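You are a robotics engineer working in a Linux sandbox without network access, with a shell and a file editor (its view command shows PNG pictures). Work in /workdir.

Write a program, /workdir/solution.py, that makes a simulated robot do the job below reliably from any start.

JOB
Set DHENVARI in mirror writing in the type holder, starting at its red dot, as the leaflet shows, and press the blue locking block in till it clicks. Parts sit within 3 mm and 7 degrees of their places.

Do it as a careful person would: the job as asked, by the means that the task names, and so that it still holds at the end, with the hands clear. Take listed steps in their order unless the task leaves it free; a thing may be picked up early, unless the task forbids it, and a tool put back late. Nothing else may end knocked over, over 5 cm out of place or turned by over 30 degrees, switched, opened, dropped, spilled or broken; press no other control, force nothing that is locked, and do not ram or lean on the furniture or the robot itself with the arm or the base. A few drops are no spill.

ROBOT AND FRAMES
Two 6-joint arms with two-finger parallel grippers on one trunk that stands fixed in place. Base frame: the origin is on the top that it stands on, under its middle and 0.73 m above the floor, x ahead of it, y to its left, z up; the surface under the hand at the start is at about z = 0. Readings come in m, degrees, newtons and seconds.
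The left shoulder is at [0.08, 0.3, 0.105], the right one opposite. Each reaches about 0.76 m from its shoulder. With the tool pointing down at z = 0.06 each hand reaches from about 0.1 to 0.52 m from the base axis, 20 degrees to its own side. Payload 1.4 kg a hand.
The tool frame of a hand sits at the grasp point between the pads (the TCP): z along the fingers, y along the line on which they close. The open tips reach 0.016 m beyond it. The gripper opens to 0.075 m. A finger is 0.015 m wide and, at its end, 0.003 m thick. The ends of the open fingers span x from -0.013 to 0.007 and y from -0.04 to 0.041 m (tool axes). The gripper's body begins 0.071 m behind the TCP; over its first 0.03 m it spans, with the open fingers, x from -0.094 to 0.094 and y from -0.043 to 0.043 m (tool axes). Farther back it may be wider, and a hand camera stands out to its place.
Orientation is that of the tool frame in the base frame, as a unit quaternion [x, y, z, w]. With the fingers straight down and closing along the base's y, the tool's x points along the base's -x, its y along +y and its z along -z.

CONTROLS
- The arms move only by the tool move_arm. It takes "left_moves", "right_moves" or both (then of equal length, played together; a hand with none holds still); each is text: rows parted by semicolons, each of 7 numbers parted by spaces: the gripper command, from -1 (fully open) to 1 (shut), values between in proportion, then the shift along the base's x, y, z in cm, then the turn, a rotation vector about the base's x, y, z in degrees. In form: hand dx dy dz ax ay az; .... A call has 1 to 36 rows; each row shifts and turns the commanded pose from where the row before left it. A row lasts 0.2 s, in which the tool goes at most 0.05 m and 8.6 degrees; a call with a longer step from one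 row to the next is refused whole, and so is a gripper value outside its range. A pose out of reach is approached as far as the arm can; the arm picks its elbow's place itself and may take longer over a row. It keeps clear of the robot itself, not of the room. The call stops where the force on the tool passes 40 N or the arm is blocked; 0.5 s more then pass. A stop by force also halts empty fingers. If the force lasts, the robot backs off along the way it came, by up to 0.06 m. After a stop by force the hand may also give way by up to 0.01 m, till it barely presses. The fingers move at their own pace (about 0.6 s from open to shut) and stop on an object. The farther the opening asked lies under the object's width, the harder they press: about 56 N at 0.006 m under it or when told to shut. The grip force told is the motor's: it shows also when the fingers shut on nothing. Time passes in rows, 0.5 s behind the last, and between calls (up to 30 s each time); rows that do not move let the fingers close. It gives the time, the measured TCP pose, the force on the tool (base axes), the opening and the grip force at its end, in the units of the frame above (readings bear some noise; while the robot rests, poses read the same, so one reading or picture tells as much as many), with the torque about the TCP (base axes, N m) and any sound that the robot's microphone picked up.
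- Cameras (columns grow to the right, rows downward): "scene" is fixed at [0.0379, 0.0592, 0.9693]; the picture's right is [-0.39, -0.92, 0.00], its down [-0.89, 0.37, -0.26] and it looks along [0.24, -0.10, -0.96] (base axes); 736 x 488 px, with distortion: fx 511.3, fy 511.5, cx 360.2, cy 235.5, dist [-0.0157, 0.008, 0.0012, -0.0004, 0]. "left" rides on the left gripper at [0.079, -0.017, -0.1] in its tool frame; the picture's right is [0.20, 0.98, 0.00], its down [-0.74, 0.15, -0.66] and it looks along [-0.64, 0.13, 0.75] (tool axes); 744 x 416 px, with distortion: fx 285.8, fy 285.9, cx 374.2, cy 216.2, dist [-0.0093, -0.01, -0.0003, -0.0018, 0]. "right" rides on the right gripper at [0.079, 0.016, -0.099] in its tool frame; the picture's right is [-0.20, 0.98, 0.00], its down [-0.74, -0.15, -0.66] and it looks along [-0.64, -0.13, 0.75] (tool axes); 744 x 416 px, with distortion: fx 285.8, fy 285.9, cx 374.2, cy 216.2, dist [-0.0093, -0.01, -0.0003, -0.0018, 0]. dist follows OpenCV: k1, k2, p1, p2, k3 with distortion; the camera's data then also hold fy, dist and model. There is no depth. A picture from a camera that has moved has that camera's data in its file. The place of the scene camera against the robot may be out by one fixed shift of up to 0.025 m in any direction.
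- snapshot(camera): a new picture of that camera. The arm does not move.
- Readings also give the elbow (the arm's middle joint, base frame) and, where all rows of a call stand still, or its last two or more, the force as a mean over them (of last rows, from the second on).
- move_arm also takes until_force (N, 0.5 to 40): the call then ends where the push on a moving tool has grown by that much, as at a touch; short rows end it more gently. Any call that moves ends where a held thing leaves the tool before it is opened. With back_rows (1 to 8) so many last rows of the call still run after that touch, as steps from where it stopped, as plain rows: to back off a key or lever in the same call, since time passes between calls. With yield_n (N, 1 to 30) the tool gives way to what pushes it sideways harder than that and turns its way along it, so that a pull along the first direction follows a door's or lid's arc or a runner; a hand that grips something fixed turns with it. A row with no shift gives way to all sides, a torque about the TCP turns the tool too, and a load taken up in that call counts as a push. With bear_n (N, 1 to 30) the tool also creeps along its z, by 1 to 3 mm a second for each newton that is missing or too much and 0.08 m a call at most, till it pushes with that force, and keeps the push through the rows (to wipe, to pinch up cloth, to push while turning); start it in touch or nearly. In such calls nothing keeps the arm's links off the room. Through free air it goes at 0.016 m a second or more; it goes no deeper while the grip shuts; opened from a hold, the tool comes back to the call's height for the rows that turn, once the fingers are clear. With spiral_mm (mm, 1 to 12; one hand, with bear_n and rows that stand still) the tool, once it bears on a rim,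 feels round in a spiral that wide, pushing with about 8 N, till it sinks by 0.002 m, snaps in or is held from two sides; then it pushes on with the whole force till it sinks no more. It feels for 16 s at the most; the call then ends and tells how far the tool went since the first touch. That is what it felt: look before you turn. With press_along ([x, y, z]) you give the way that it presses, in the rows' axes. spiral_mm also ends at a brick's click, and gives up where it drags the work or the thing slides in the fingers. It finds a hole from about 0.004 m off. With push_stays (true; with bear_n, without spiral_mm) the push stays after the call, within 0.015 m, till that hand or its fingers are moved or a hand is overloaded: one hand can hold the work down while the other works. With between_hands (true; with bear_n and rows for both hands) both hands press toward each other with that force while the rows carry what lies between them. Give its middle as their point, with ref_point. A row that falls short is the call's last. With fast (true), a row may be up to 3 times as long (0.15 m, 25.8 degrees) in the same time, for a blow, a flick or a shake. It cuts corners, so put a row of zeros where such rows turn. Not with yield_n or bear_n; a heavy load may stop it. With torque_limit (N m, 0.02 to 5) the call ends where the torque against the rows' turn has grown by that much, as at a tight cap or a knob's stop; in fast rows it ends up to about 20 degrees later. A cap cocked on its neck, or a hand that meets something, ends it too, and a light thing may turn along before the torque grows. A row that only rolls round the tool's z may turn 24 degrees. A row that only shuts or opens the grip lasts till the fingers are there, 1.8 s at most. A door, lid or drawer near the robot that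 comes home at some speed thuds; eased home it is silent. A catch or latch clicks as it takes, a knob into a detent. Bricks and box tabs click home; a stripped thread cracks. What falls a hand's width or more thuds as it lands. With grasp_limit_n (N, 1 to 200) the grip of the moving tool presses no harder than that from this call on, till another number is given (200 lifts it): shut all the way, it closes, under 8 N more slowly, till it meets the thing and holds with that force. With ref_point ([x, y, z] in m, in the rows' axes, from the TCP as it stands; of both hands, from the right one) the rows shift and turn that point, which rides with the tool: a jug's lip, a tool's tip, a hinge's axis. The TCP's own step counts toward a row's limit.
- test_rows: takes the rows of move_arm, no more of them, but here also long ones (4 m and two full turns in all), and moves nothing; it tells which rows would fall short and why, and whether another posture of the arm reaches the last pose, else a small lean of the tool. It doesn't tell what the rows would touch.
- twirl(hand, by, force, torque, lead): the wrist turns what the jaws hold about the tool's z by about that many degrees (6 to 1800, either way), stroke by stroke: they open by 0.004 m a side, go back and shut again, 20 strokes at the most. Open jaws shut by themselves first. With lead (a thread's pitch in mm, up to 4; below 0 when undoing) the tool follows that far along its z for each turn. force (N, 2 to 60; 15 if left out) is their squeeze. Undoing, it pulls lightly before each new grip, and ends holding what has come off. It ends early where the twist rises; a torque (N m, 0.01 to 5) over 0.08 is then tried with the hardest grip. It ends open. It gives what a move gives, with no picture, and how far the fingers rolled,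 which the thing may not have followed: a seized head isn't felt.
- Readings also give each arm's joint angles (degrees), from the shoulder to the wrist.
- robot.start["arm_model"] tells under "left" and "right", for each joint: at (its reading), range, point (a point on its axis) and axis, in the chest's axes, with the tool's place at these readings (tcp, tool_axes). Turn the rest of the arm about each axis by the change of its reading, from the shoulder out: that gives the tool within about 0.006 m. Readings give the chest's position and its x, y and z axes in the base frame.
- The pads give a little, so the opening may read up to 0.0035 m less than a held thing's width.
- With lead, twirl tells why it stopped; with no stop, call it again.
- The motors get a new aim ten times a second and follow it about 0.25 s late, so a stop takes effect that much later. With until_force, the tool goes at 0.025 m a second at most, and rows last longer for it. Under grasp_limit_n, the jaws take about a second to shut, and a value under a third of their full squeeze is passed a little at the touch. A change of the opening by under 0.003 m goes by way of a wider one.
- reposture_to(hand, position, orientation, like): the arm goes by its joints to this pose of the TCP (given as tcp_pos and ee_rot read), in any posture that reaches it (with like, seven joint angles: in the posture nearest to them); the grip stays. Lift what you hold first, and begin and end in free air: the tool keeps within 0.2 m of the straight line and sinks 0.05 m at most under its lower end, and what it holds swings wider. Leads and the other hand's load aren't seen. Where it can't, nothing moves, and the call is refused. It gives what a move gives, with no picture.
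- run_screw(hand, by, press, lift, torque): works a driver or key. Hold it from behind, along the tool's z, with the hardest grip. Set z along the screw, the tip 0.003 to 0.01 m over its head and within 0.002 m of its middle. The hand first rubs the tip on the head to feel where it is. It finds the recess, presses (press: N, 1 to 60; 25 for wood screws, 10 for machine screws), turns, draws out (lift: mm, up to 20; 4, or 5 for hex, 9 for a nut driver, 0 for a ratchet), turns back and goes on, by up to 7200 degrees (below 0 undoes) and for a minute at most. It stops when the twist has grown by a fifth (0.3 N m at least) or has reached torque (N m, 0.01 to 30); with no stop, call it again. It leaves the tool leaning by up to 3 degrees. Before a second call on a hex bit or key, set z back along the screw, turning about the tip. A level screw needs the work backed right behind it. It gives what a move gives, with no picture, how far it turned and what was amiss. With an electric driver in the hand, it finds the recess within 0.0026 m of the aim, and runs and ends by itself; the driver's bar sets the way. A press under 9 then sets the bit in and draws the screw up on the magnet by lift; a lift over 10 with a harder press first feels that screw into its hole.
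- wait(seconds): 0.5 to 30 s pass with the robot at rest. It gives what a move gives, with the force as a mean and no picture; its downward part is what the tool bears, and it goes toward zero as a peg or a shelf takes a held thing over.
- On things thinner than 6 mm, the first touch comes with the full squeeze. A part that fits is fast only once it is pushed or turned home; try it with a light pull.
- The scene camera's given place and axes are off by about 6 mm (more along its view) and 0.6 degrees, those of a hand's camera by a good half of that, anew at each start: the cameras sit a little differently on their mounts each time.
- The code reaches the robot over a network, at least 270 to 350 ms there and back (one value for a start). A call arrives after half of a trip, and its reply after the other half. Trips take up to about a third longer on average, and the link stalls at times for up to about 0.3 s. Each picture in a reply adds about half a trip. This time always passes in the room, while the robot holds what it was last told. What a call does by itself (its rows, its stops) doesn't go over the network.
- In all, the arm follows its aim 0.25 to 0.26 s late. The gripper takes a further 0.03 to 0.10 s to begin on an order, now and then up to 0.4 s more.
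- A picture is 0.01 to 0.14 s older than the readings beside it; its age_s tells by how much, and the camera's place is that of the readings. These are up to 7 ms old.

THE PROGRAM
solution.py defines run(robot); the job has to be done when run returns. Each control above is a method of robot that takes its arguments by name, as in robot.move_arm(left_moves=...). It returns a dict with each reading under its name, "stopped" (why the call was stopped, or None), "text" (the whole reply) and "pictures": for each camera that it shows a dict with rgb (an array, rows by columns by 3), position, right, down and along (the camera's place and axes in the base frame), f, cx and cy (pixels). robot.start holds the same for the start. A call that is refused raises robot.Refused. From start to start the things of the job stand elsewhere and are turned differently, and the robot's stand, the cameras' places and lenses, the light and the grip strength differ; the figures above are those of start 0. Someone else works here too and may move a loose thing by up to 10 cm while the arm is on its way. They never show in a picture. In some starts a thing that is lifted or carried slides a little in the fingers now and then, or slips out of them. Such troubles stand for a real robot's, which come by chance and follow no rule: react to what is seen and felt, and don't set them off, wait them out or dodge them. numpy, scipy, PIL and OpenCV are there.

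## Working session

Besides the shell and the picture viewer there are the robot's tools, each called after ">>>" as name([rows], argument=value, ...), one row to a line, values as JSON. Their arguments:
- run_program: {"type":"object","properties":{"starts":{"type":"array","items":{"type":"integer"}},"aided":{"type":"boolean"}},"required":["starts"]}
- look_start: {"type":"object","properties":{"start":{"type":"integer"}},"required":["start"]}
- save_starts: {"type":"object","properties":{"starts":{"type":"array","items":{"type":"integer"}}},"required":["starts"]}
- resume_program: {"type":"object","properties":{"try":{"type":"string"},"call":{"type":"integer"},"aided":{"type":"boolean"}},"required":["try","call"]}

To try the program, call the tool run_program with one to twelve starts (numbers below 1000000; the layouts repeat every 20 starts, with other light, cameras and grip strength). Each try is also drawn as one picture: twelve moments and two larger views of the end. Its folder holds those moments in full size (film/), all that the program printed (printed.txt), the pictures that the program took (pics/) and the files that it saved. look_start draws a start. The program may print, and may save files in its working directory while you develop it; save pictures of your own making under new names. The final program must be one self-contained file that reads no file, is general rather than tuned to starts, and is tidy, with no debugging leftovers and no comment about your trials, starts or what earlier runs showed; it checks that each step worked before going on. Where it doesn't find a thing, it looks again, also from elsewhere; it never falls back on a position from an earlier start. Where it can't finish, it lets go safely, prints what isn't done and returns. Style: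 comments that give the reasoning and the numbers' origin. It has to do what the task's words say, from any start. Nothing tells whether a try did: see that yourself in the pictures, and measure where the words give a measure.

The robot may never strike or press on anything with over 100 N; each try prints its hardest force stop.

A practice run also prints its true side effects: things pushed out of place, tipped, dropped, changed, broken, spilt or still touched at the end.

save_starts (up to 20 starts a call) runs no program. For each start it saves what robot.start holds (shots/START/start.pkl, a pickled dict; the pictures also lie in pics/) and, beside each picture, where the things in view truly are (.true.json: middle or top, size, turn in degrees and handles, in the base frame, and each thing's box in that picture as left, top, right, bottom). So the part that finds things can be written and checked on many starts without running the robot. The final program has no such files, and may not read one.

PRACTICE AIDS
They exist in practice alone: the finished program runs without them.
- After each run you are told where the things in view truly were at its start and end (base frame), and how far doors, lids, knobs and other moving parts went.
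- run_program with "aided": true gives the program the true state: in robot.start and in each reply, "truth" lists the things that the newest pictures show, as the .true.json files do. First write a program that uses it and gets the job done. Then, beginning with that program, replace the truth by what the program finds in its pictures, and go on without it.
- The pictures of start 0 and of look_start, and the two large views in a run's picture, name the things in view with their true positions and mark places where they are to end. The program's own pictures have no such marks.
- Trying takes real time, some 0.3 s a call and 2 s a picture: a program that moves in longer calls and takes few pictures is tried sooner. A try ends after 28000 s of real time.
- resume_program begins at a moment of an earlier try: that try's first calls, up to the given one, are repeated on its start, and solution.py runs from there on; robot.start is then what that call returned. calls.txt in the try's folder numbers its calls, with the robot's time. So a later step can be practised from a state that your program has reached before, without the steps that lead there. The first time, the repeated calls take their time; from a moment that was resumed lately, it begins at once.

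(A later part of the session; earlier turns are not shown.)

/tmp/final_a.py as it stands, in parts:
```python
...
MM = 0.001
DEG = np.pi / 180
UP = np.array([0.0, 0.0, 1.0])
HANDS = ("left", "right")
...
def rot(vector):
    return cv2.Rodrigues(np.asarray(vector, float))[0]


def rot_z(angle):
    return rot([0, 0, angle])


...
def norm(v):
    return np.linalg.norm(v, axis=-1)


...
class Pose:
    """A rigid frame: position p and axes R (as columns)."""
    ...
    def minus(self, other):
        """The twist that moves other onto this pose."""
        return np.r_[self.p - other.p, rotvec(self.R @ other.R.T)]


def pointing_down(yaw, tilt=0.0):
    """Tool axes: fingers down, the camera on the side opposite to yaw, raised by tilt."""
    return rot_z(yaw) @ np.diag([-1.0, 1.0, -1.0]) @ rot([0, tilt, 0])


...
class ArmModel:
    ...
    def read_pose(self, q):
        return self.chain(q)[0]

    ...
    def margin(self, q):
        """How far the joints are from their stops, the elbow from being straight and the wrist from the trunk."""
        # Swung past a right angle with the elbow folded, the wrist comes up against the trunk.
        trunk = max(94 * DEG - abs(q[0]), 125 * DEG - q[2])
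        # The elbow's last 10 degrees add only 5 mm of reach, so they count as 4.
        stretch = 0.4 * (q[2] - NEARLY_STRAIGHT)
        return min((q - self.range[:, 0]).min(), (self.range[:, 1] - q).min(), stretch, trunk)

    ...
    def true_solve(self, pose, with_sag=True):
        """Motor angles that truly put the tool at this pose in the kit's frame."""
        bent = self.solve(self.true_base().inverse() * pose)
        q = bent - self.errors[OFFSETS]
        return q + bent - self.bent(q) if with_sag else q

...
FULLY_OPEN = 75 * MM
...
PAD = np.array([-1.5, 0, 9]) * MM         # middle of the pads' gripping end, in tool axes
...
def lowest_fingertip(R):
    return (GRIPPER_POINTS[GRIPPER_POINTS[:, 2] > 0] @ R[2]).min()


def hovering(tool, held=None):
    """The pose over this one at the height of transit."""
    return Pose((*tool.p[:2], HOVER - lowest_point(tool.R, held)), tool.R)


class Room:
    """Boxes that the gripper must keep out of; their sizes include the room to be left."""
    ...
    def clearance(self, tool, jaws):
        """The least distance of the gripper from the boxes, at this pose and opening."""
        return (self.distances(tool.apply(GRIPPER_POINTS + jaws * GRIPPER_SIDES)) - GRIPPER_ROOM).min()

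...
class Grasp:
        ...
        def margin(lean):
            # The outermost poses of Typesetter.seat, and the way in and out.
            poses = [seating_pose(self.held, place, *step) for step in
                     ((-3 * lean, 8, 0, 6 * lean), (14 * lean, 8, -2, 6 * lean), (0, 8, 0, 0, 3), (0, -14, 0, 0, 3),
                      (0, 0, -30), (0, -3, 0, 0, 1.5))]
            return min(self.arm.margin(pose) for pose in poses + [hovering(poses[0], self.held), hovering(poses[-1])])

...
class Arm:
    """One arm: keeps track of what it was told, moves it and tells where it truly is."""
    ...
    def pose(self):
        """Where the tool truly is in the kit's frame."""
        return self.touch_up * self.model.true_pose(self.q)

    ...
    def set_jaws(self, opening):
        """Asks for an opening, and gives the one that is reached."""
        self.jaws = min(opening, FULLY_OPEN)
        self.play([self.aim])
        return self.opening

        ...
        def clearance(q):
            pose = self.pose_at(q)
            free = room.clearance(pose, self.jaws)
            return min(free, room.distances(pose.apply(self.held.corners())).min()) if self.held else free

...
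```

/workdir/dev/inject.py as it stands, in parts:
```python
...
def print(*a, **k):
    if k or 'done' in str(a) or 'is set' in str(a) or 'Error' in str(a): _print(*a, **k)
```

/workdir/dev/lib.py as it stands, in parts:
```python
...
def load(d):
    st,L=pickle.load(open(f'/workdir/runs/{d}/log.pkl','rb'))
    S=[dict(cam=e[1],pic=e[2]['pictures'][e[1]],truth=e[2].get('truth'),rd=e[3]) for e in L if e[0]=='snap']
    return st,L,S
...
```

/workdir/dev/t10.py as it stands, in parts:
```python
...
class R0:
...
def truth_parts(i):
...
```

```bash
cd /workdir; ls runs/015_start62 | head; ls runs/015_start62/pics | wc -l; ls runs/015_start62/pics | sed -n 1,80p | tr '\n' ' '; echo; sed -n 1,70p runs/015_start62/calls.txt | cut -c1-160; cat dev/t34.py; ls dev
```

```text
calls.txt
film
film.png
pics
printed.txt
solution.py
468
000_left.json 000_left.png 000_right.json 000_right.png 000_scene.json 000_scene.png 002_right.json 002_right.png 006_right.json 006_right.png 008_right.json 008_right.png 011_right.json 011_right.png 013_right.json 013_right.png 016_right.json 016_right.png 020_left.json 020_left.png 023_left.json 023_left.png 025_left.json 025_left.png 028_left.json 028_left.png 030_left.json 030_left.png 033_left.json 033_left.png 035_left.json 035_left.png 038_left.json 038_left.png 041_left.json 041_left.png 043_left.json 043_left.png 047_right.json 047_right.png 050_right.json 050_right.png 054_left.json 054_left.png 057_left.json 057_left.png 059_left.json 059_left.png 062_left.json 062_left.png 065_left.json 065_left.png 068_left.json 068_left.png 070_left.json 070_left.png 073_left.json 073_left.png 077_right.json 077_right.png 079_right.json 079_right.png 082_right.json 082_right.png 085_left.json 085_left.png 088_left.json 088_left.png 091_left.json 091_left.png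 093_left.json 093_left.png 096_left.json 096_left.png 099_left.json 099_left.png 103_left.json 103_left.png 105_left.json 105_left.png 
1 3.2 s move_arm
2 3.4 s snapshot
3 6.4 s move_arm
4 8.0 s move_arm
5 8.3 s snapshot
6 10.7 s move_arm
7 10.9 s snapshot
8 13.6 s move_arm
9 13.8 s snapshot
10 16.6 s move_arm
11 16.9 s snapshot
12 20.8 s move_arm
13 21.0 s snapshot
14 26.3 s move_arm
15 29.3 s move_arm
16 29.6 s snapshot
17 32.3 s move_arm
18 32.6 s snapshot
19 35.5 s move_arm
20 35.8 s snapshot
21 39.1 s move_arm
22 39.4 s snapshot
23 41.7 s move_arm
24 42.0 s snapshot
25 45.2 s move_arm
26 45.5 s snapshot
27 49.5 s move_arm
28 49.8 s snapshot
29 52.7 s move_arm
30 52.9 s snapshot
31 59.9 s move_arm
32 60.1 s snapshot
33 63.0 s move_arm
34 63.3 s snapshot
35 69.7 s move_arm
36 72.7 s move_arm
37 73.0 s snapshot
38 75.7 s move_arm
39 76.0 s snapshot
40 81.2 s move_arm
41 82.9 s move_arm
42 83.2 s snapshot
43 86.7 s move_arm
44 87.0 s snapshot
45 90.6 s move_arm
46 90.9 s snapshot
47 94.8 s move_arm
48 95.1 s snapshot
49 100.8 s move_arm
50 101.1 s snapshot
51 106.5 s move_arm
52 106.8 s snapshot
53 109.9 s move_arm
54 110.1 s snapshot
55 113.7 s move_arm
56 114.0 s snapshot
57 118.0 s move_arm
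58 121.4 s move_arm
59 121.7 s snapshot
60 124.3 s move_arm
61 124.6 s snapshot
62 129.1 s move_arm
63 129.4 s snapshot
64 132.7 s move_arm
65 136.0 s move_arm
66 136.3 s snapshot
67 141.2 s move_arm
68 141.5 s snapshot
69 144.3 s move_arm
70 144.6 s snapshot
from t10 import *
seed=int(sys.argv[1]);rng=np.random.default_rng(seed);T=float(sys.argv[2]);t00=time.time()
st=pickle.load(open('shots/0/start.pkl','rb'))
orgs=[(.303,.005)]*3+[(.303,.105)]*3+[(.303,.155)]*2+[(.253,-.045),(.303,-.045),(.303,.055),(.253,.005),(.253,.105)]
def way(arm,a,b,room):
    try: s,e=arm.joints(a) if a else arm.home,arm.joints(b)
    except NoWay: return '!R'
    if arm.freest_way(s,e,room): return ''
    return '' if arm.freest_way(s,arm.home,room) and arm.freest_way(arm.home,e,room) else '!W'
while time.time()-t00<T:
    org=np.array([*orgs[rng.integers(len(orgs))],0])
    P={'O':Part(SLUGS['O'],Pose((.065,-.195,.024),TYPE_AXES)),'S':Part(SLUGS['S'],Pose((-.015,-.15,.024),TYPE_AXES))}
    for k in ORDER:
        while 1:
            c=np.array([rng.uniform(-.105,.155),rng.uniform(-.352,.352),0]);R=rot_z(rng.uniform(0,7))
            if c[0]<-.088:
                c[0]=rng.uniform(-.116,-.103)
                if rng.random()<.45:
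                    c[0]=rng.uniform(-.131,-.107);R=rot_z(rng.uniform(-.6,.6))@rot([0,-np.pi/2,0])@rot_z(rng.integers(4)*np.pi/2)
            if abs(c[0])<.062 and abs(c[1])<.108 or (c[0]>0 and abs(c[1])<.105): continue
            if min(norm((c-p.pose.p)[:2]) for p in P.values())<.033: continue
            b=c+org;r=min(norm(b[:2]-(.08,s*.3)) for s in (-1,1))
            if r<.11 or r>.47 or b[0]<.16: continue
            break
        c[2]=ground(c)+half_height(k,R);P[k.name]=Part(k,Pose(c,R))
    arms=[Arm(R0(st),h) for h in HANDS]
    for a in arms: a.model.base=Pose(-org)
    out=[];bad=[]
    for k in ORDER:
        name=k.name;place=place_of(k).p;p0=P[name].pose
        s=name[0]+('' if P[name].upright() else '~')+':';failed=[]
        for it in range(8):
            room=Room(Pose(-org),[p for m,p in P.items() if m!=name])
            g=plan_move(arms,room,P[name],place,failed)
            if g is None: s+='*';g=plan_rescue(arms,room,P[name],failed)
            if g is None: s+='FAIL';break
            goal=g.goal;arm=g.arm;s+='%s%d'%(g.arm.hand[0],round(g.tilt/DEG))
            arm.held=None;arm.jaws=g.jaws+.01;w=way(arm,None,hovering(g.tool),room)
            arm.held=g.held;arm.jaws=0;end=put_pose(g.held,*goal) if goal else seating_pose(g.held,place,-2*g.lean,6,0,6*g.lean)
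            w+=way(arm,hovering(g.tool,g.held),hovering(end,g.held),room);s+=w
            if w: failed.append(g.style());continue
            if goal is None: P[name]=Part(k,Pose(place,TYPE_AXES));break
            pose=end*g.held.pose;R=settled(pose.R)
            P[name]=Part(k,Pose((*pose.p[:2],goal[0][2]+half_height(k,R)),R));s+=','
        else: s+='LOOP'
        out.append(s)
        if any(x in s for x in('FAIL','LOOP','!','*')): bad.append((s,np.round(p0.p*1e3).tolist(),np.round(p0.R[:,0],2).tolist(),np.round(p0.R[:,2],2).tolist()))
    print(org[:2],sum(s.count(',')+1 for s in out),bad,flush=True)
all.pkl
an2.py
an4.py
base.py
blk.py
build.py
closeups.py
crop.py
debug.py
e1.py
e2.py
e3.py
e4.py
ed.py
ex.py
ex2.py
fing.py
fit1.py
fit2.py
gap.py
geo.py
grab.py
heard.py
inj.py
inject.py
kin0.py
l8a.pkl
l8b.pkl
ld.py
lib.py
lk.py
looks7.pkl
lv.py
mont.py
pc.py
replay.py
seats.py
sets.py
slg.py
src010
t1.py
t10.py
t11.py
t12.py
t13.py
t14.py
t15.py
t16.py
t17.py
t18.py
t2.py
t20.py
t21.py
t22.py
t23.py
t24.py
t25.py
t26.py
t27.py
t3.py
t30.py
t31.py
t32.py
t33.py
t34.py
t35.py
t4.py
t5.py
t6.py
t7.py
t8.py
t9.py
tmpl.pkl
```

```bash
cd /workdir; python - <<'E'
import pickle,numpy as np
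s=pickle.load(open('shots/2/start.pkl','rb'))
m=s['arm_model']['left']
for k,v in m.items(): print(k,v)
E
cat src/b_geom.py | sed -n 1,400p | grep -n "def \|^class \|^[A-Z_]* =" ; grep -n "def \|^class \|^[A-Z_]* =" src/d_parts.py
```

```text
at [0.52, 25.3, 0.0, 76.83, 78.68, 89.46, 0.58]
range [[-148.0, 173.0], [-88.0, 118.0], [0.0, 0.0], [2.0, 175.0], [-88.0, 88.0], [2.0, 178.0], [-118.0, 118.0]]
point [[0.06, 0.3, -0.0409], [0.08, 0.2998, 0.0], [0.08, 0.2998, 0.0], [0.1928, 0.2988, 0.2387], [0.445, 0.2965, 0.2459], [0.4834, 0.2962, 0.1713], [0.4434, 0.2962, 0.1366]]
axis [[0.0, 0.0, -1.0], [0.009, 1.0, 0.0], [0.0, 0.0, 0.0], [0.009, 1.0, 0.0], [0.009, 1.0, 0.0], [0.9999, -0.009, -0.0141], [0.0142, 0.0092, 0.9999]]
slides [False, False, False, False, False, False, False]
tcp [0.3976, 0.2949, 0.0062]
tool_axes [[-0.9999, -0.001, 0.0142], [-0.0012, 1.0, -0.0092], [-0.0142, -0.0092, -0.9999]]
4:def rot(vector):
8:def rot_z(angle):
12:def rotvec(matrix):
16:def cross_matrix(v):
20:def norm(v):
24:def levelling(direction, goal):
30:class Pose:
33:    def __init__(self, p=(0, 0, 0), R=None):
37:    def __mul__(self, other):
40:    def inverse(self):
43:    def apply(self, points):
46:    def shifted(self, by):
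49:    def moved(self, twist):
53:    def minus(self, other):
58:def pointing_down(yaw, tilt=0.0):
63:def corners(size):
68:def sample(image, pixels):
80:FINGER_SECTIONS = np.array([(16, -5, 3, 2), (10, -12.5, 4, 3.5), (0, -13.5, 6, 6), (-30, -40, 7, 16),
82:BODY_BOX = np.array([(-94, 2), (-46, 46), (-101, -68)]) * MM
85:def gripper_hulls(opening):
92:class View:
95:    def __init__(self, picture):
104:    def at(self, pose):
110:    def log_colour(self, offset=16):
114:    def project(self, points):
125:    def rays(self, pixels):
131:    def on_plane(self, pixels, height):
136:    def sees(self, points, margin=3):
144:    def hide(self, points, grow=0):
151:    def pixel_rates(self, points):
159:def find_red_dots(view):
176:def kit_edges(camera):
198:def edge_pieces(view, edges, length):
216:def edge_peaks(view, image, pixels, normals, reach, length=12, keep=5):
237:def match_edges(rates, offsets, strengths, starts, prior_mean, prior_info, widths):
256:def fit_kit(view, covariance):
4:READABLE = 0.3       # seen flatter than this cosine, a face is under 10 pixels high
5:GRAIN = 0.025        # a picture's noise, in the logarithm of its brightness
6:RELIEF = 1.4 * MM    # how far a letter stands over the dark shoulder of its slug
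9:class Kind:
12:    def __init__(self, name, width, outlines=(), height=24, symmetric=False):
25:    def ink_at(self, points):
30:def oval(half_x, half_y):
35:SLUGS = {kind.name: kind for kind in [
56:BLOCK = Kind("block", 18, height=21, symmetric=True)
57:UNREAD = [Kind("?", 8), Kind("?", 14)]   # slugs whose letter has not been seen yet
59:RESTS = [FACE_UP, rot([0, 90 * DEG, 0]), rot([90 * DEG, 0, 0])]   # the ways for a plain box to rest
62:class Part:
65:    def __init__(self, kind, pose, distance=np.inf):
71:    def corners(self):
74:    def upright(self):
78:    def leaning(self):
82:    def on_type(self):
86:    def both_ways(self):
91:def half_height(kind, R):
95:def settled(R):
100:def over_holder(points):
104:def over_handle(points, wider=0.0):
109:def depth_in_board(points):
115:def ground(points):
122:def bears(level, points):
127:def behind_holder(points, eye):
134:LEVELS = (0.0, BOARD_TOP, SLOT_FLOOR, HOLDER_TOP, TYPE_TOP)
136:EDGE_FACES = np.array([e for e in itertools.product((-1, 0, 1), repeat=3) if e.count(0) == 1])
137:EDGE_POINTS = EDGE_FACES[:, None] / 2 + (EDGE_FACES == 0)[:, None] * np.linspace(-0.38, 0.38, 5)[:, None]
138:SLIDE_AND_TURN = np.array([[MM, 0, 0, 0, 0, 0], [0, MM, 0, 0, 0, 0], [0, 0, 0, 0, 0, 5 * DEG]])
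141:def letter_patterns():
155:def refine(finders, kind, pose, freedoms=SLIDE_AND_TURN, steps=(1, 0.5, 0.25, 0.12), cost=None):
170:def best_fit(finders, guesses):
176:def plain_box(finders, pixel, kinds, rests):
192:def leaning_box(finders, near, kinds):
207:def likeliest_box(finders, part):
209:    def quality(box):
223:def read_letter(finders, box, kinds):
244:    def likelihood(end):
253:class PartFinder:
256:    def __init__(self, view):
275:    def outline_score(self, kind, p, R, reach=1.2):
298:    def facing(self, pose):
303:    def letter_score(self, kind, p, R):
326:    def score(self, kind, p, R):
331:    def scores(self, part):
336:    def shows(self, part):
344:    def standing_slug(self, blob):
374:    def blobs(self, mask):
386:    def find_all(self, known, thorough):
416:    def plausible(self, box):
421:    def slug_in(self, blob):
```

```bash
cd /workdir; cat dev/mont.py; cat dev/t10.py | head -40; cat dev/lib.py | head -40; cat dev/build.py; python - <<'E'
from PIL import Image
import glob
fs=sorted(glob.glob('runs/015_start62/pics/*_left.png'))
fs=[f for f in fs if 50<=int(f.split('/')[-1][:3])<=112]
print(fs)
W=Image.new('RGB',(4*496,5*277))
for i,f in enumerate(fs[:20]):
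    W.paste(Image.open(f).resize((496,277)),((i%4)*496,(i//4)*277))
W.save('v/m62.png')
E
```

```text
import cv2,numpy as np,sys
def mont(ims,cols,out,scale=1):
    ims=[cv2.resize(i,None,fx=scale,fy=scale,interpolation=cv2.INTER_AREA if scale<1 else cv2.INTER_CUBIC) for i in ims]
    h=max(i.shape[0] for i in ims);w=max(i.shape[1] for i in ims)
    rows=(len(ims)+cols-1)//cols
    M=np.zeros((rows*h,cols*w,3),np.uint8)
    for k,i in enumerate(ims):
        if i.ndim==2: i=cv2.cvtColor(i,cv2.COLOR_GRAY2BGR)
        M[k//cols*h:k//cols*h+i.shape[0],k%cols*w:k%cols*w+i.shape[1]]=i
    cv2.imwrite(out,M)
if __name__=='__main__':
    ims=[]
    for f in sys.argv[3:]:
        i=cv2.imread(f); cv2.putText(i,f.split('/')[-1][:-4],(4,18),0,0.6,(0,255,255),2); ims.append(i)
    mont(ims,int(sys.argv[1]),'v/a.png',float(sys.argv[2]))
from lib import *
import json
def log(*a): pass
class R0:
    def __init__(s,st): s.start=st
def truth_parts(i):
    T={}
    for c in('scene','left','right'):
        for t in json.load(open(f'/workdir/shots/{i}/pics/000_{c}.true.json'))['things']: T[t['name']]=t
    b=T['type kit board']['centre'];org=np.array([b[0]-.04,b[1],0]);P={}
    for n,t in T.items():
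        if 'slug' in n or 'block' in n:
            k=BLOCK if 'block' in n else SLUGS[n[7].upper()];h=t['foot_top_z'][1]-t['foot_top_z'][0];c=np.array(t['centre'])-org
            if not t['tilt']: R=rot_z(t['yaw']*DEG)
            elif abs(h-.02)<.0011: R=rot_z(t['yaw']*DEG)@rot([np.pi/2,0,0])
            else: R=rot_z(t['yaw']*DEG+np.pi/2)@rot([np.pi/2,0,0])@rot_z(np.pi/2)
            if t['tilt'] and R[0,2]>0: R=rot_z(np.pi)@R
            c[2]=ground(c)+half_height(k,R);P[k.name]=Part(k,Pose(c,R))
    return org,P
if __name__=='__main__':
  for i in map(int,sys.argv[1:]):
    st=pickle.load(open(f'shots/{i}/start.pkl','rb'));org,P=truth_parts(i)
    arms=[Arm(R0(st),h) for h in HANDS]
    for a in arms: a.model.base=Pose(-org)
    out=[];t0=time.time();n=0
    def way(arm,a,b,room):
        try: s,e=arm.joints(a) if a else arm.home,arm.joints(b)
        except NoWay: return '!R'
        if arm.freest_way(s,e,room): return ''
        return '!h' if arm.freest_way(s,arm.home,room) and arm.freest_way(arm.home,e,room) else '!W'
    for k in ORDER:
        name=k.name;place=place_of(k).p
        if name not in P: continue
        s=name[0]+('' if P[name].upright() else '~')+':'
        for it in range(6):
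            room=Room(Pose(-org),[p for m,p in P.items() if m!=name])
            g=plan_move(arms,room,P[name],place,[])
            if g is None: s+='*';g=plan_rescue(arms,room,P[name],[])
            if g is None: s+='FAIL';break
            goal=g.goal;arm=g.arm;s+='%s%d%s%s'%(g.arm.hand[0],round(g.tilt/DEG),'n' if g.jaws<g.width+.01 else '','L' if g.lean<0 and goal is None else '');n+=1
import glob,pickle,sys,time
sys.path.insert(0,'/workdir/dev')
from mont import mont
def log(*a): pass
log_once=log_parts=log_picture=log
for f in sorted(glob.glob('/workdir/src/*.py')): exec(compile(open(f).read(),f,'exec'))
np.set_printoptions(precision=2,suppress=True,linewidth=190)
def load(d):
    st,L=pickle.load(open(f'/workdir/runs/{d}/log.pkl','rb'))
    S=[dict(cam=e[1],pic=e[2]['pictures'][e[1]],truth=e[2].get('truth'),rd=e[3]) for e in L if e[0]=='snap']
    return st,L,S
def bgr(v): return np.ascontiguousarray(v.rgb[:,:,::-1])
def dline(im,v,a,b,col=(0,255,255),k=1):
    P=np.linspace(a,b,40);ok=((P-v.pose.p)@v.pose.R)[:,2]>0.03
    uv=(v.project(P[ok])+0.5)*k-0.5
    if len(uv)>1: cv2.polylines(im,[np.round(uv*16).astype(np.int32)],False,col,1,cv2.LINE_AA,4)
import glob,sys,re
s=''.join(open(f).read() for f in sorted(glob.glob('/workdir/src/*.py')))
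if sys.argv[1]=='dev':
    s+=open('/workdir/dev/debug.py').read()
    for f in sys.argv[2:]: s+=open(f).read()
else: s=''.join(l for l in s.splitlines(True) if not re.match(r'\s*log(_\w+)?\(',l) and not l.endswith('  # log\n'))
compile(s,'solution.py','exec');open('/workdir/solution.py','w').write(s);print(len(s.splitlines()),'lines')
['runs/015_start62/pics/054_left.png', 'runs/015_start62/pics/057_left.png', 'runs/015_start62/pics/059_left.png', 'runs/015_start62/pics/062_left.png', 'runs/015_start62/pics/065_left.png', 'runs/015_start62/pics/068_left.png', 'runs/015_start62/pics/070_left.png', 'runs/015_start62/pics/073_left.png', 'runs/015_start62/pics/085_left.png', 'runs/015_start62/pics/088_left.png', 'runs/015_start62/pics/091_left.png', 'runs/015_start62/pics/093_left.png', 'runs/015_start62/pics/096_left.png', 'runs/015_start62/pics/099_left.png', 'runs/015_start62/pics/103_left.png', 'runs/015_start62/pics/105_left.png', 'runs/015_start62/pics/108_left.png', 'runs/015_start62/pics/110_left.png']
```

View /workdir/v/m62.png

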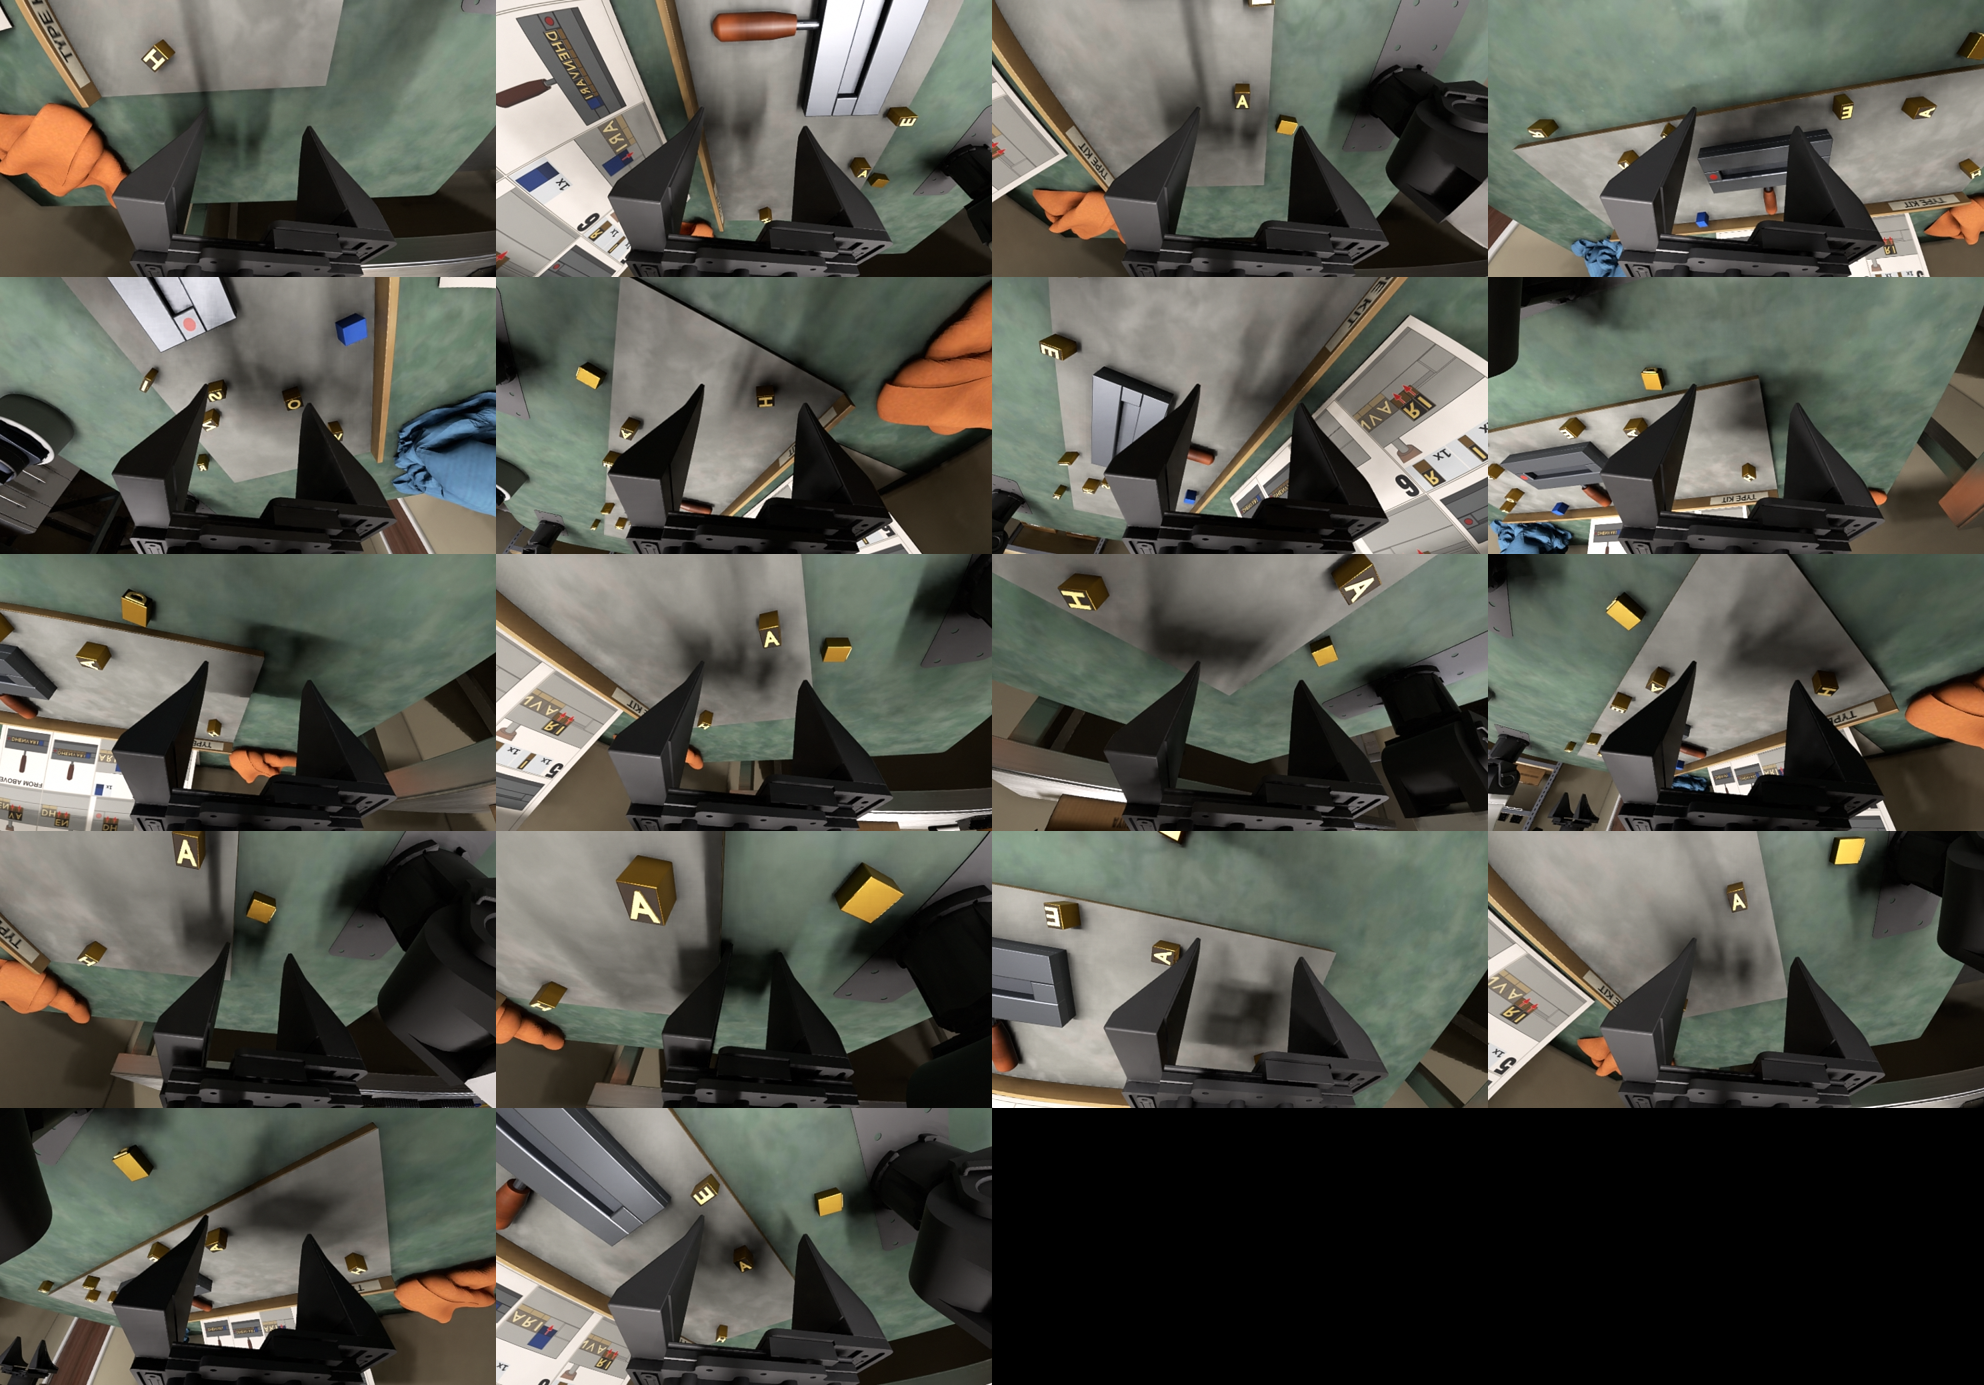

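```bash
cd /workdir; export OMP_NUM_THREADS=1 OPENBLAS_NUM_THREADS=1; cat > dev/t36.py <<'E'
from t10 import *
st=pickle.load(open('shots/2/start.pkl','rb'));org,P=truth_parts(2)
arms=[Arm(R0(st),h) for h in HANDS]
for a in arms: a.model.base=Pose(-org)
room=Room(Pose(-org),[p for m,p in P.items() if m!='D'])
c=np.array([.136,.283,.0075])-org
for arm in arms:
  print(arm.hand)
  for lean in (0,10,20,30,40,50):
    s='lean %2d: '%lean
    for az in range(0,360,30):
        best=(-99,)
        for yaw in range(0,360,10):
            # fingers' root leans toward azimuth az
            R=rot(np.cross(UP,rot_z(az*DEG)[:,0])*lean*DEG)@pointing_down(yaw*DEG)
            t=Pose(c-R@PAD,R);t.p[2]=max(t.p[2],2.5*MM-lowest_fingertip(R))
            m=min(arm.margin(t),arm.margin(hovering(t)))/DEG
            f=room.clearance(t,.03)/MM
            best=max(best,(min(m-4,f*10),m,f,yaw))
        s+=' %3d/%4.0f'%(best[1],best[2]) if len(best)>1 else '     -   '
    print(s)
E
python dev/t36.py
```

```text
left
lean  0:      -        -        -        -        -        -        -        -        -        -        -        -   
lean 10:      -        -        -        -        -        -        -        -        -        -        -        -   
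lean 20:    3/  -1   1/  -4     -        -        -        -        -        -        -        -      3/  -8   3/  -3
lean 30:    0/  -0  -1/  -1   0/  -7     -        -        -        -        -        -        -      0/  -2   0/  -0
lean 40:   -3/  -1  -4/  -1  -3/  -2     -        -        -        -        -        -        -     -4/  -1  -4/  -1
lean 50:   -5/  -1  -6/  -1  -3/  -1     -        -        -        -        -        -     -3/  -6  -5/  -1  -7/  -2
right
lean  0:      -        -        -        -        -        -        -        -        -        -        -        -   
lean 10:      -        -        -        -        -        -        -        -        -        -        -        -   
lean 20:  -10/  -1 -47/  -4     -        -        -        -        -        -        -        -     -2/  -8  -2/  -3
lean 30:  -13/  -1 -24/  -1 -34/  -7     -        -        -        -        -        -        -     -2/  -2  -2/  -0
lean 40:  -16/  -1 -30/  -1 -37/  -3     -        -        -        -        -        -        -     -2/  -1  -2/  -1
lean 50:  -21/  -1 -37/  -3 -45/  -5     -        -        -        -        -        -     25/  -6  14/  -1  -2/  -2
```

```bash
cd /workdir; export OMP_NUM_THREADS=1 OPENBLAS_NUM_THREADS=1; cat > dev/t37.py <<'E'
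from t10 import *
st=pickle.load(open('shots/2/start.pkl','rb'));org,P=truth_parts(2)
arms=[Arm(R0(st),h) for h in HANDS]
for a in arms: a.model.base=Pose(-org)
arm=arms[0]
print(arm.model.range.T/DEG)
for r in (.055,.065,.078,.09,.11):
  c=np.array([.06+r,.3,.0075])-org
  for lean in (0,10,20,30,40):
    s='r %3d lean %2d: '%(r*1e3,lean)
    for yaw in (0,90,-90):
        R=rot(np.cross(UP,[1,0,0])*lean*DEG)@pointing_down(yaw*DEG)
        t=Pose(c-R@PAD,R);t.p[2]=max(t.p[2],2.5*MM-lowest_fingertip(R))
        s+=' | '+' '.join('%4.0f'%v for v in arm.model.true_solve(t,False)[1:4]/DEG)+' h '+' '.join('%4.0f'%v for v in arm.model.true_solve(hovering(t),False)[1:4]/DEG)
    print(s)
# parts near the feet / mast in the layouts
for i in range(20):
    org,P=truth_parts(i)
    print(i,org[:2],[(n,np.round((p.pose.p+org)[:2],3).tolist(),round(min(norm((p.pose.p+org)[:2]-(.06,s*.3)) for s in(1,-1)),3)) for n,p in P.items() if min(norm((p.pose.p+org)[:2]-(.06,s*.3)) for s in(1,-1))<.195])
E
python dev/t37.py
```

```text
[[-173.  -88.    2.  -88. -178. -118.]
 [ 148.  118.  175.   88.   -2.  118.]]
r  55 lean  0:  |  -40  155   65 h  -41  141   80 |  -50  157   73 h  -49  143   86 |  -50  157   73 h  -49  143   86
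r  55 lean 10:  |  -25  151   64 h  -30  139   81 |  -37  155   71 h  -39  141   87 |  -37  154   71 h  -39  141   87
r  55 lean 20:  |  -12  147   64 h  -19  137   82 |  -23  151   71 h  -28  139   88 |  -23  151   71 h  -28  139   88
r  55 lean 30:  |    1  143   66 h   -8  134   83 |  -10  147   72 h  -17  137   90 |  -10  147   72 h  -17  137   90
r  55 lean 40:  |   13  139   68 h    2  132   86 |    3  143   74 h   -7  134   91 |    3  143   74 h   -7  134   91
r  65 lean  0:  |  -37  154   63 h  -39  140   79 |  -47  157   70 h  -47  142   84 |  -47  157   70 h  -47  142   84
r  65 lean 10:  |  -22  150   63 h  -27  137   80 |  -34  153   69 h  -36  140   86 |  -34  153   69 h  -36  140   86
r  65 lean 20:  |   -9  146   64 h  -16  135   81 |  -20  149   70 h  -25  137   87 |  -20  149   70 h  -25  137   87
r  65 lean 30:  |    3  141   66 h   -6  132   83 |   -8  145   71 h  -15  135   89 |   -8  145   71 h  -15  135   89
r  65 lean 40:  |   15  136   69 h    4  129   87 |    5  141   74 h   -4  133   91 |    5  141   74 h   -4  133   91
r  78 lean  0:  |  -33  152   60 h  -35  139   77 |  -43  156   67 h  -44  141   82 |  -43  156   67 h  -44  141   82
r  78 lean 10:  |  -19  148   61 h  -24  136   78 |  -30  152   67 h  -33  138   84 |  -30  152   67 h  -33  138   84
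r  78 lean 20:  |   -6  143   63 h  -13  133   80 |  -17  147   69 h  -22  136   86 |  -17  147   69 h  -22  135   86
r  78 lean 30:  |    6  138   66 h   -3  130   83 |   -5  143   71 h  -12  133   88 |   -5  143   71 h  -12  133   88
r  78 lean 40:  |   17  133   70 h    7  126   87 |    7  138   74 h   -2  130   91 |    7  138   74 h   -2  130   91
r  90 lean  0:  |  -29  151   58 h  -32  137   75 |  -39  155   65 h  -41  141   80 |  -39  155   65 h  -41  141   80
r  90 lean 10:  |  -16  146   60 h  -21  134   77 |  -26  150   66 h  -30  137   82 |  -26  150   66 h  -30  137   82
r  90 lean 20:  |   -3  140   63 h  -10  130   80 |  -14  145   68 h  -19  134   85 |  -14  145   68 h  -19  134   85
r  90 lean 30:  |    8  135   66 h    0  127   83 |   -2  140   71 h   -9  130   88 |   -2  140   71 h   -9  130   88
r  90 lean 40:  |   19  130   71 h    9  124   87 |    9  135   75 h    1  127   91 |    9  135   75 h    1  127   91
r 110 lean  0:  |  -23  148   56 h  -27  135   72 |  -33  152   61 h  -36  139   77 |  -33  152   61 h  -36  139   77
r 110 lean 10:  |  -11  142   59 h  -16  131   75 |  -21  147   63 h  -25  135   80 |  -21  147   63 h  -25  135   80
r 110 lean 20:  |    1  136   63 h   -6  126   79 |   -9  142   67 h  -15  130   84 |   -9  142   67 h  -15  130   84
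r 110 lean 30:  |   12  131   67 h    4  123   83 |    2  136   71 h   -5  127   87 |    2  136   71 h   -5  127   87
r 110 lean 40:  |   23  125   72 h   13  119   88 |   13  130   76 h    5  123   91 |   13  130   76 h    5  123   91
0 [0.3  0.01] []
1 [0.3  0.01] []
2 [0.3 0.1] [('D', [0.187, 0.341], np.float64(0.133)), ('E', [0.226, 0.201], np.float64(0.193)), ('A', [0.244, 0.289], np.float64(0.184)), ('R', [0.19, -0.173], np.float64(0.182))]
3 [0.3 0.1] [('N', [0.192, 0.199], np.float64(0.166))]
4 [0.3 0.1] [('D', [0.221, 0.225], np.float64(0.178))]
5 [0.3  0.15] []
6 [0.3  0.01] [('D', [0.217, 0.294], np.float64(0.157))]
7 [0.3 0.1] []
8 [0.3  0.15] []
9 [0.3  0.01] [('A', [0.199, 0.198], np.float64(0.172))]
10 [0.3  0.01] [('D', [0.226, 0.249], np.float64(0.174)), ('A', [0.222, 0.213], np.float64(0.184)), ('R', [0.185, -0.201], np.float64(0.159))]
11 [0.3  0.01] [('block', [0.243, -0.25], np.float64(0.19))]
12 [0.3 0.1] []
13 [ 0.25 -0.04] [('H', [0.228, 0.202], np.float64(0.194)), ('E', [0.183, -0.165], np.float64(0.183))]
14 [0.3  0.01] []
15 [ 0.3  -0.04] [('V', [0.227, -0.312], np.float64(0.167))]
16 [0.3 0.1] [('block', [0.196, -0.177], np.float64(0.183))]
17 [0.3  0.01] [('E', [0.191, 0.202], np.float64(0.164))]
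18 [0.3  0.06] []
19 [0.3  0.15] []
```

```bash
cd /workdir; python - <<'E'
from PIL import Image
import glob
fs=sorted(glob.glob('runs/015_start62/pics/*_left.png'))
print(len(fs))
W=Image.new('RGB',(2*744,3*416))
for i,n in enumerate((59,91,96,99,110)):
    W.paste(Image.open('runs/015_start62/pics/%03d_left.png'%n),((i%2)*744,(i//2)*416))
W.paste(Image.open('runs/015_start62/pics/000_scene.png').resize((627,416)),(744,832))
W.save('v/m62.png')
E
ls runs/015_start62/film
```

```text
221
00_0s.png
01_39s.png
02_95s.png
03_137s.png
04_234s.png
05_345s.png
06_547s.png
07_793s.png
08_1004s.png
09_1182s.png
10_1476s.png
11_1708s.png
```

View /workdir/v/m62.png

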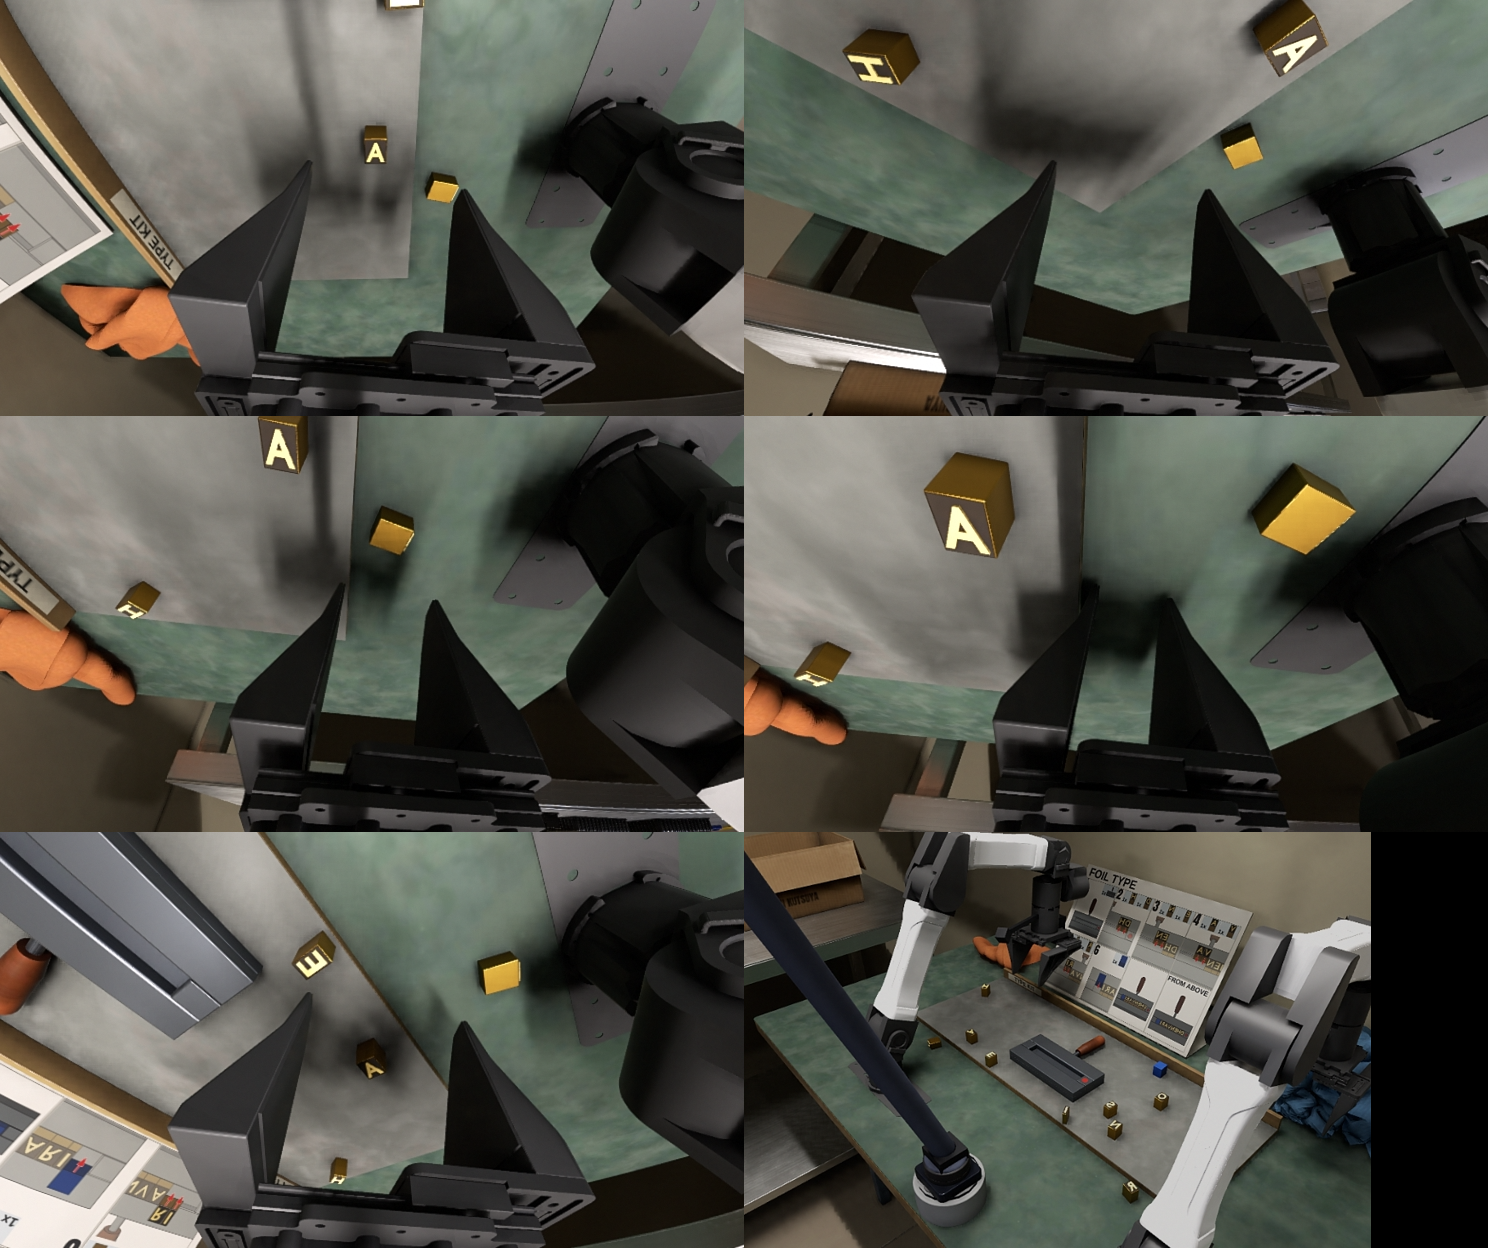

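```bash
cd /workdir
cp -r src /tmp/src015; cat dev/debug.py | head -70
cat > dev/probe1.py <<'E'

def run(robot):
    arm=Arm(robot,'left');m=arm.model
    out=open('probe.txt','w')
    def rows(poses):
        poses=[m.read_pose(arm.aim)]+poses
        steps=np.array([b.minus(a) for a,b in zip(poses,poses[1:])])
        R=np.c_[np.full(len(steps),1-2*.034/FULLY_OPEN),steps[:,:3]*100,steps[:,3:]/DEG]
        return ";".join(" ".join(f"{v:.4f}" for v in r) for r in R)
    arm.set_jaws(.034)
    for yaw,tilt,side in [(0,0,0),(0,27,0),(0,41,0),(30,41,0),(60,41,0),(60,27,0),(60,0,0),(90,0,0),(90,27,0),(110,0,0),(110,-14,0),(110,-27,0),(-90,0,0),(-30,41,0),(90,0,10),(90,0,20),(90,0,30),(-90,0,20)]:
        R=rot([0,side*DEG,0])@pointing_down(yaw*DEG,tilt*DEG)
        z=2.5*MM-lowest_fingertip(R)
        ps=[Pose((.26,.3,.06),R)]+[Pose((.06+r*MM,.3,z),R) for r in range(170,35,-5)]
        try:
            r=robot.test_rows(left_moves=rows(ps))
            print((yaw,tilt,side),r['text'],file=out,flush=True)
        except robot.Refused as e: print((yaw,tilt,side),'refused',e,file=out,flush=True)
    print(list(r))
E
python dev/build.py dev dev/probe1.py
```

```text
import time as _time, traceback as _tb, pickle as _pk
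np.set_printoptions(precision=1, suppress=True, linewidth=200)
_S = dict(f=None, n=0, truth=None, org=None, rec=[], call=0)
def log(*a):
    if _S['f'] is None: _S['f'] = open(globals().get('_LOGNAME', 'log.txt'), 'w')
    print('%d|' % _S['call'], *[('%.4f' % x).rstrip('0') if isinstance(x, float) else x for x in a], file=_S['f'], flush=True)
def log_once(*a):
    t = repr(a)
    if t != _S.get('last'): log(*a)
    _S['last'] = t
def log_picture(reply):
    _S['truth'] = reply.get('truth'); _S['n'] += 1
def log_parts(b, seen, finder):
    out = []
    for p in seen:
        s = '%s(%.1f %.1f %.1f|%.0f %s|%.2f %.2f)' % (p.kind.name, *(p.pose.p * 1e3), np.degrees(np.arctan2(p.pose.R[1, 0], p.pose.R[0, 0])), 'up' if p.upright() else np.round(p.pose.R[:, 2], 1), *finder.scores(p))
        out.append(s)
    log('seen', ' '.join(out))
    if _S['truth'] and _S['org'] is not None:
        log('true', ' '.join('%s(%.0f %.0f %.0f|%.0f t%.0f)' % ('b' if 'block' in t['name'] else t['name'][7].upper(), *((np.array(t['centre']) - _S['org']) * 1e3), t['yaw'], t['tilt']) for t in _S['truth'] if ('slug' in t['name'] or 'block' in t['name']) and norm(np.array(t['centre']) - _S['org'] - finder.view.pose.p) < 0.27))
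class _Proxy:
    def __init__(s, r): s._r = r; s.start = r.start; s.Refused = r.Refused
    def __getattr__(s, name):
        def f(**kw):
            r = getattr(s._r, name)(**kw); _S['call'] += 1
            c = dict(r)
            if c.get('pictures'): c['pictures'] = {k: {a: b for a, b in v.items() if a != 'rgb'} for k, v in c['pictures'].items()}
            _S['rec'].append((name, kw, c))
            extra = [k for k in c if k not in s.start and k not in ('taken', 'truth') and 'mean force' not in k and 'joints allow' not in k and 'stop' not in k]
            if extra: log('EXTRA', {k: c[k] for k in extra})
            return r
        return f
_LOOKS = []
def _locate(self, arm, view, cov, hanging_free=True, _old=Bench.locate):
    m = _old(self, arm, view, cov, hanging_free); tp = arm.pose(); last = _S['rec'][-1][2]
    _LOOKS.append(dict(k=_S['n'] - 1, call=_S['call'], pic=last['pictures'][arm.hand], p=view.pose.p.copy(), R=view.pose.R.copy(), truth=last.get('truth'), org=_S['org'], tool=(tp.p, tp.R), held=arm.held and (arm.held.kind.name, arm.held.pose.p, arm.held.pose.R), opening=arm.opening, matched=m, hand=arm.hand))
    return m
Bench.locate = _locate
_run = run
def run(robot):
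    for t in robot.start.get('truth') or []:
        if t['name'] == 'type kit board': _S['org'] = np.array([t['centre'][0] - .04, t['centre'][1], 0])
    t0 = _time.process_time()
    try: _run(_Proxy(robot))
    except Exception:
        log(_tb.format_exc()); print(_tb.format_exc()[-600:])
    finally:
        log('cpu', _time.process_time() - t0)
        if '_LOGNAME' not in globals(): _pk.dump((robot.start, _S['rec']), open('rec.pkl', 'wb')); _pk.dump(_LOOKS, open('looks.pkl', 'wb'))
2108 lines
```

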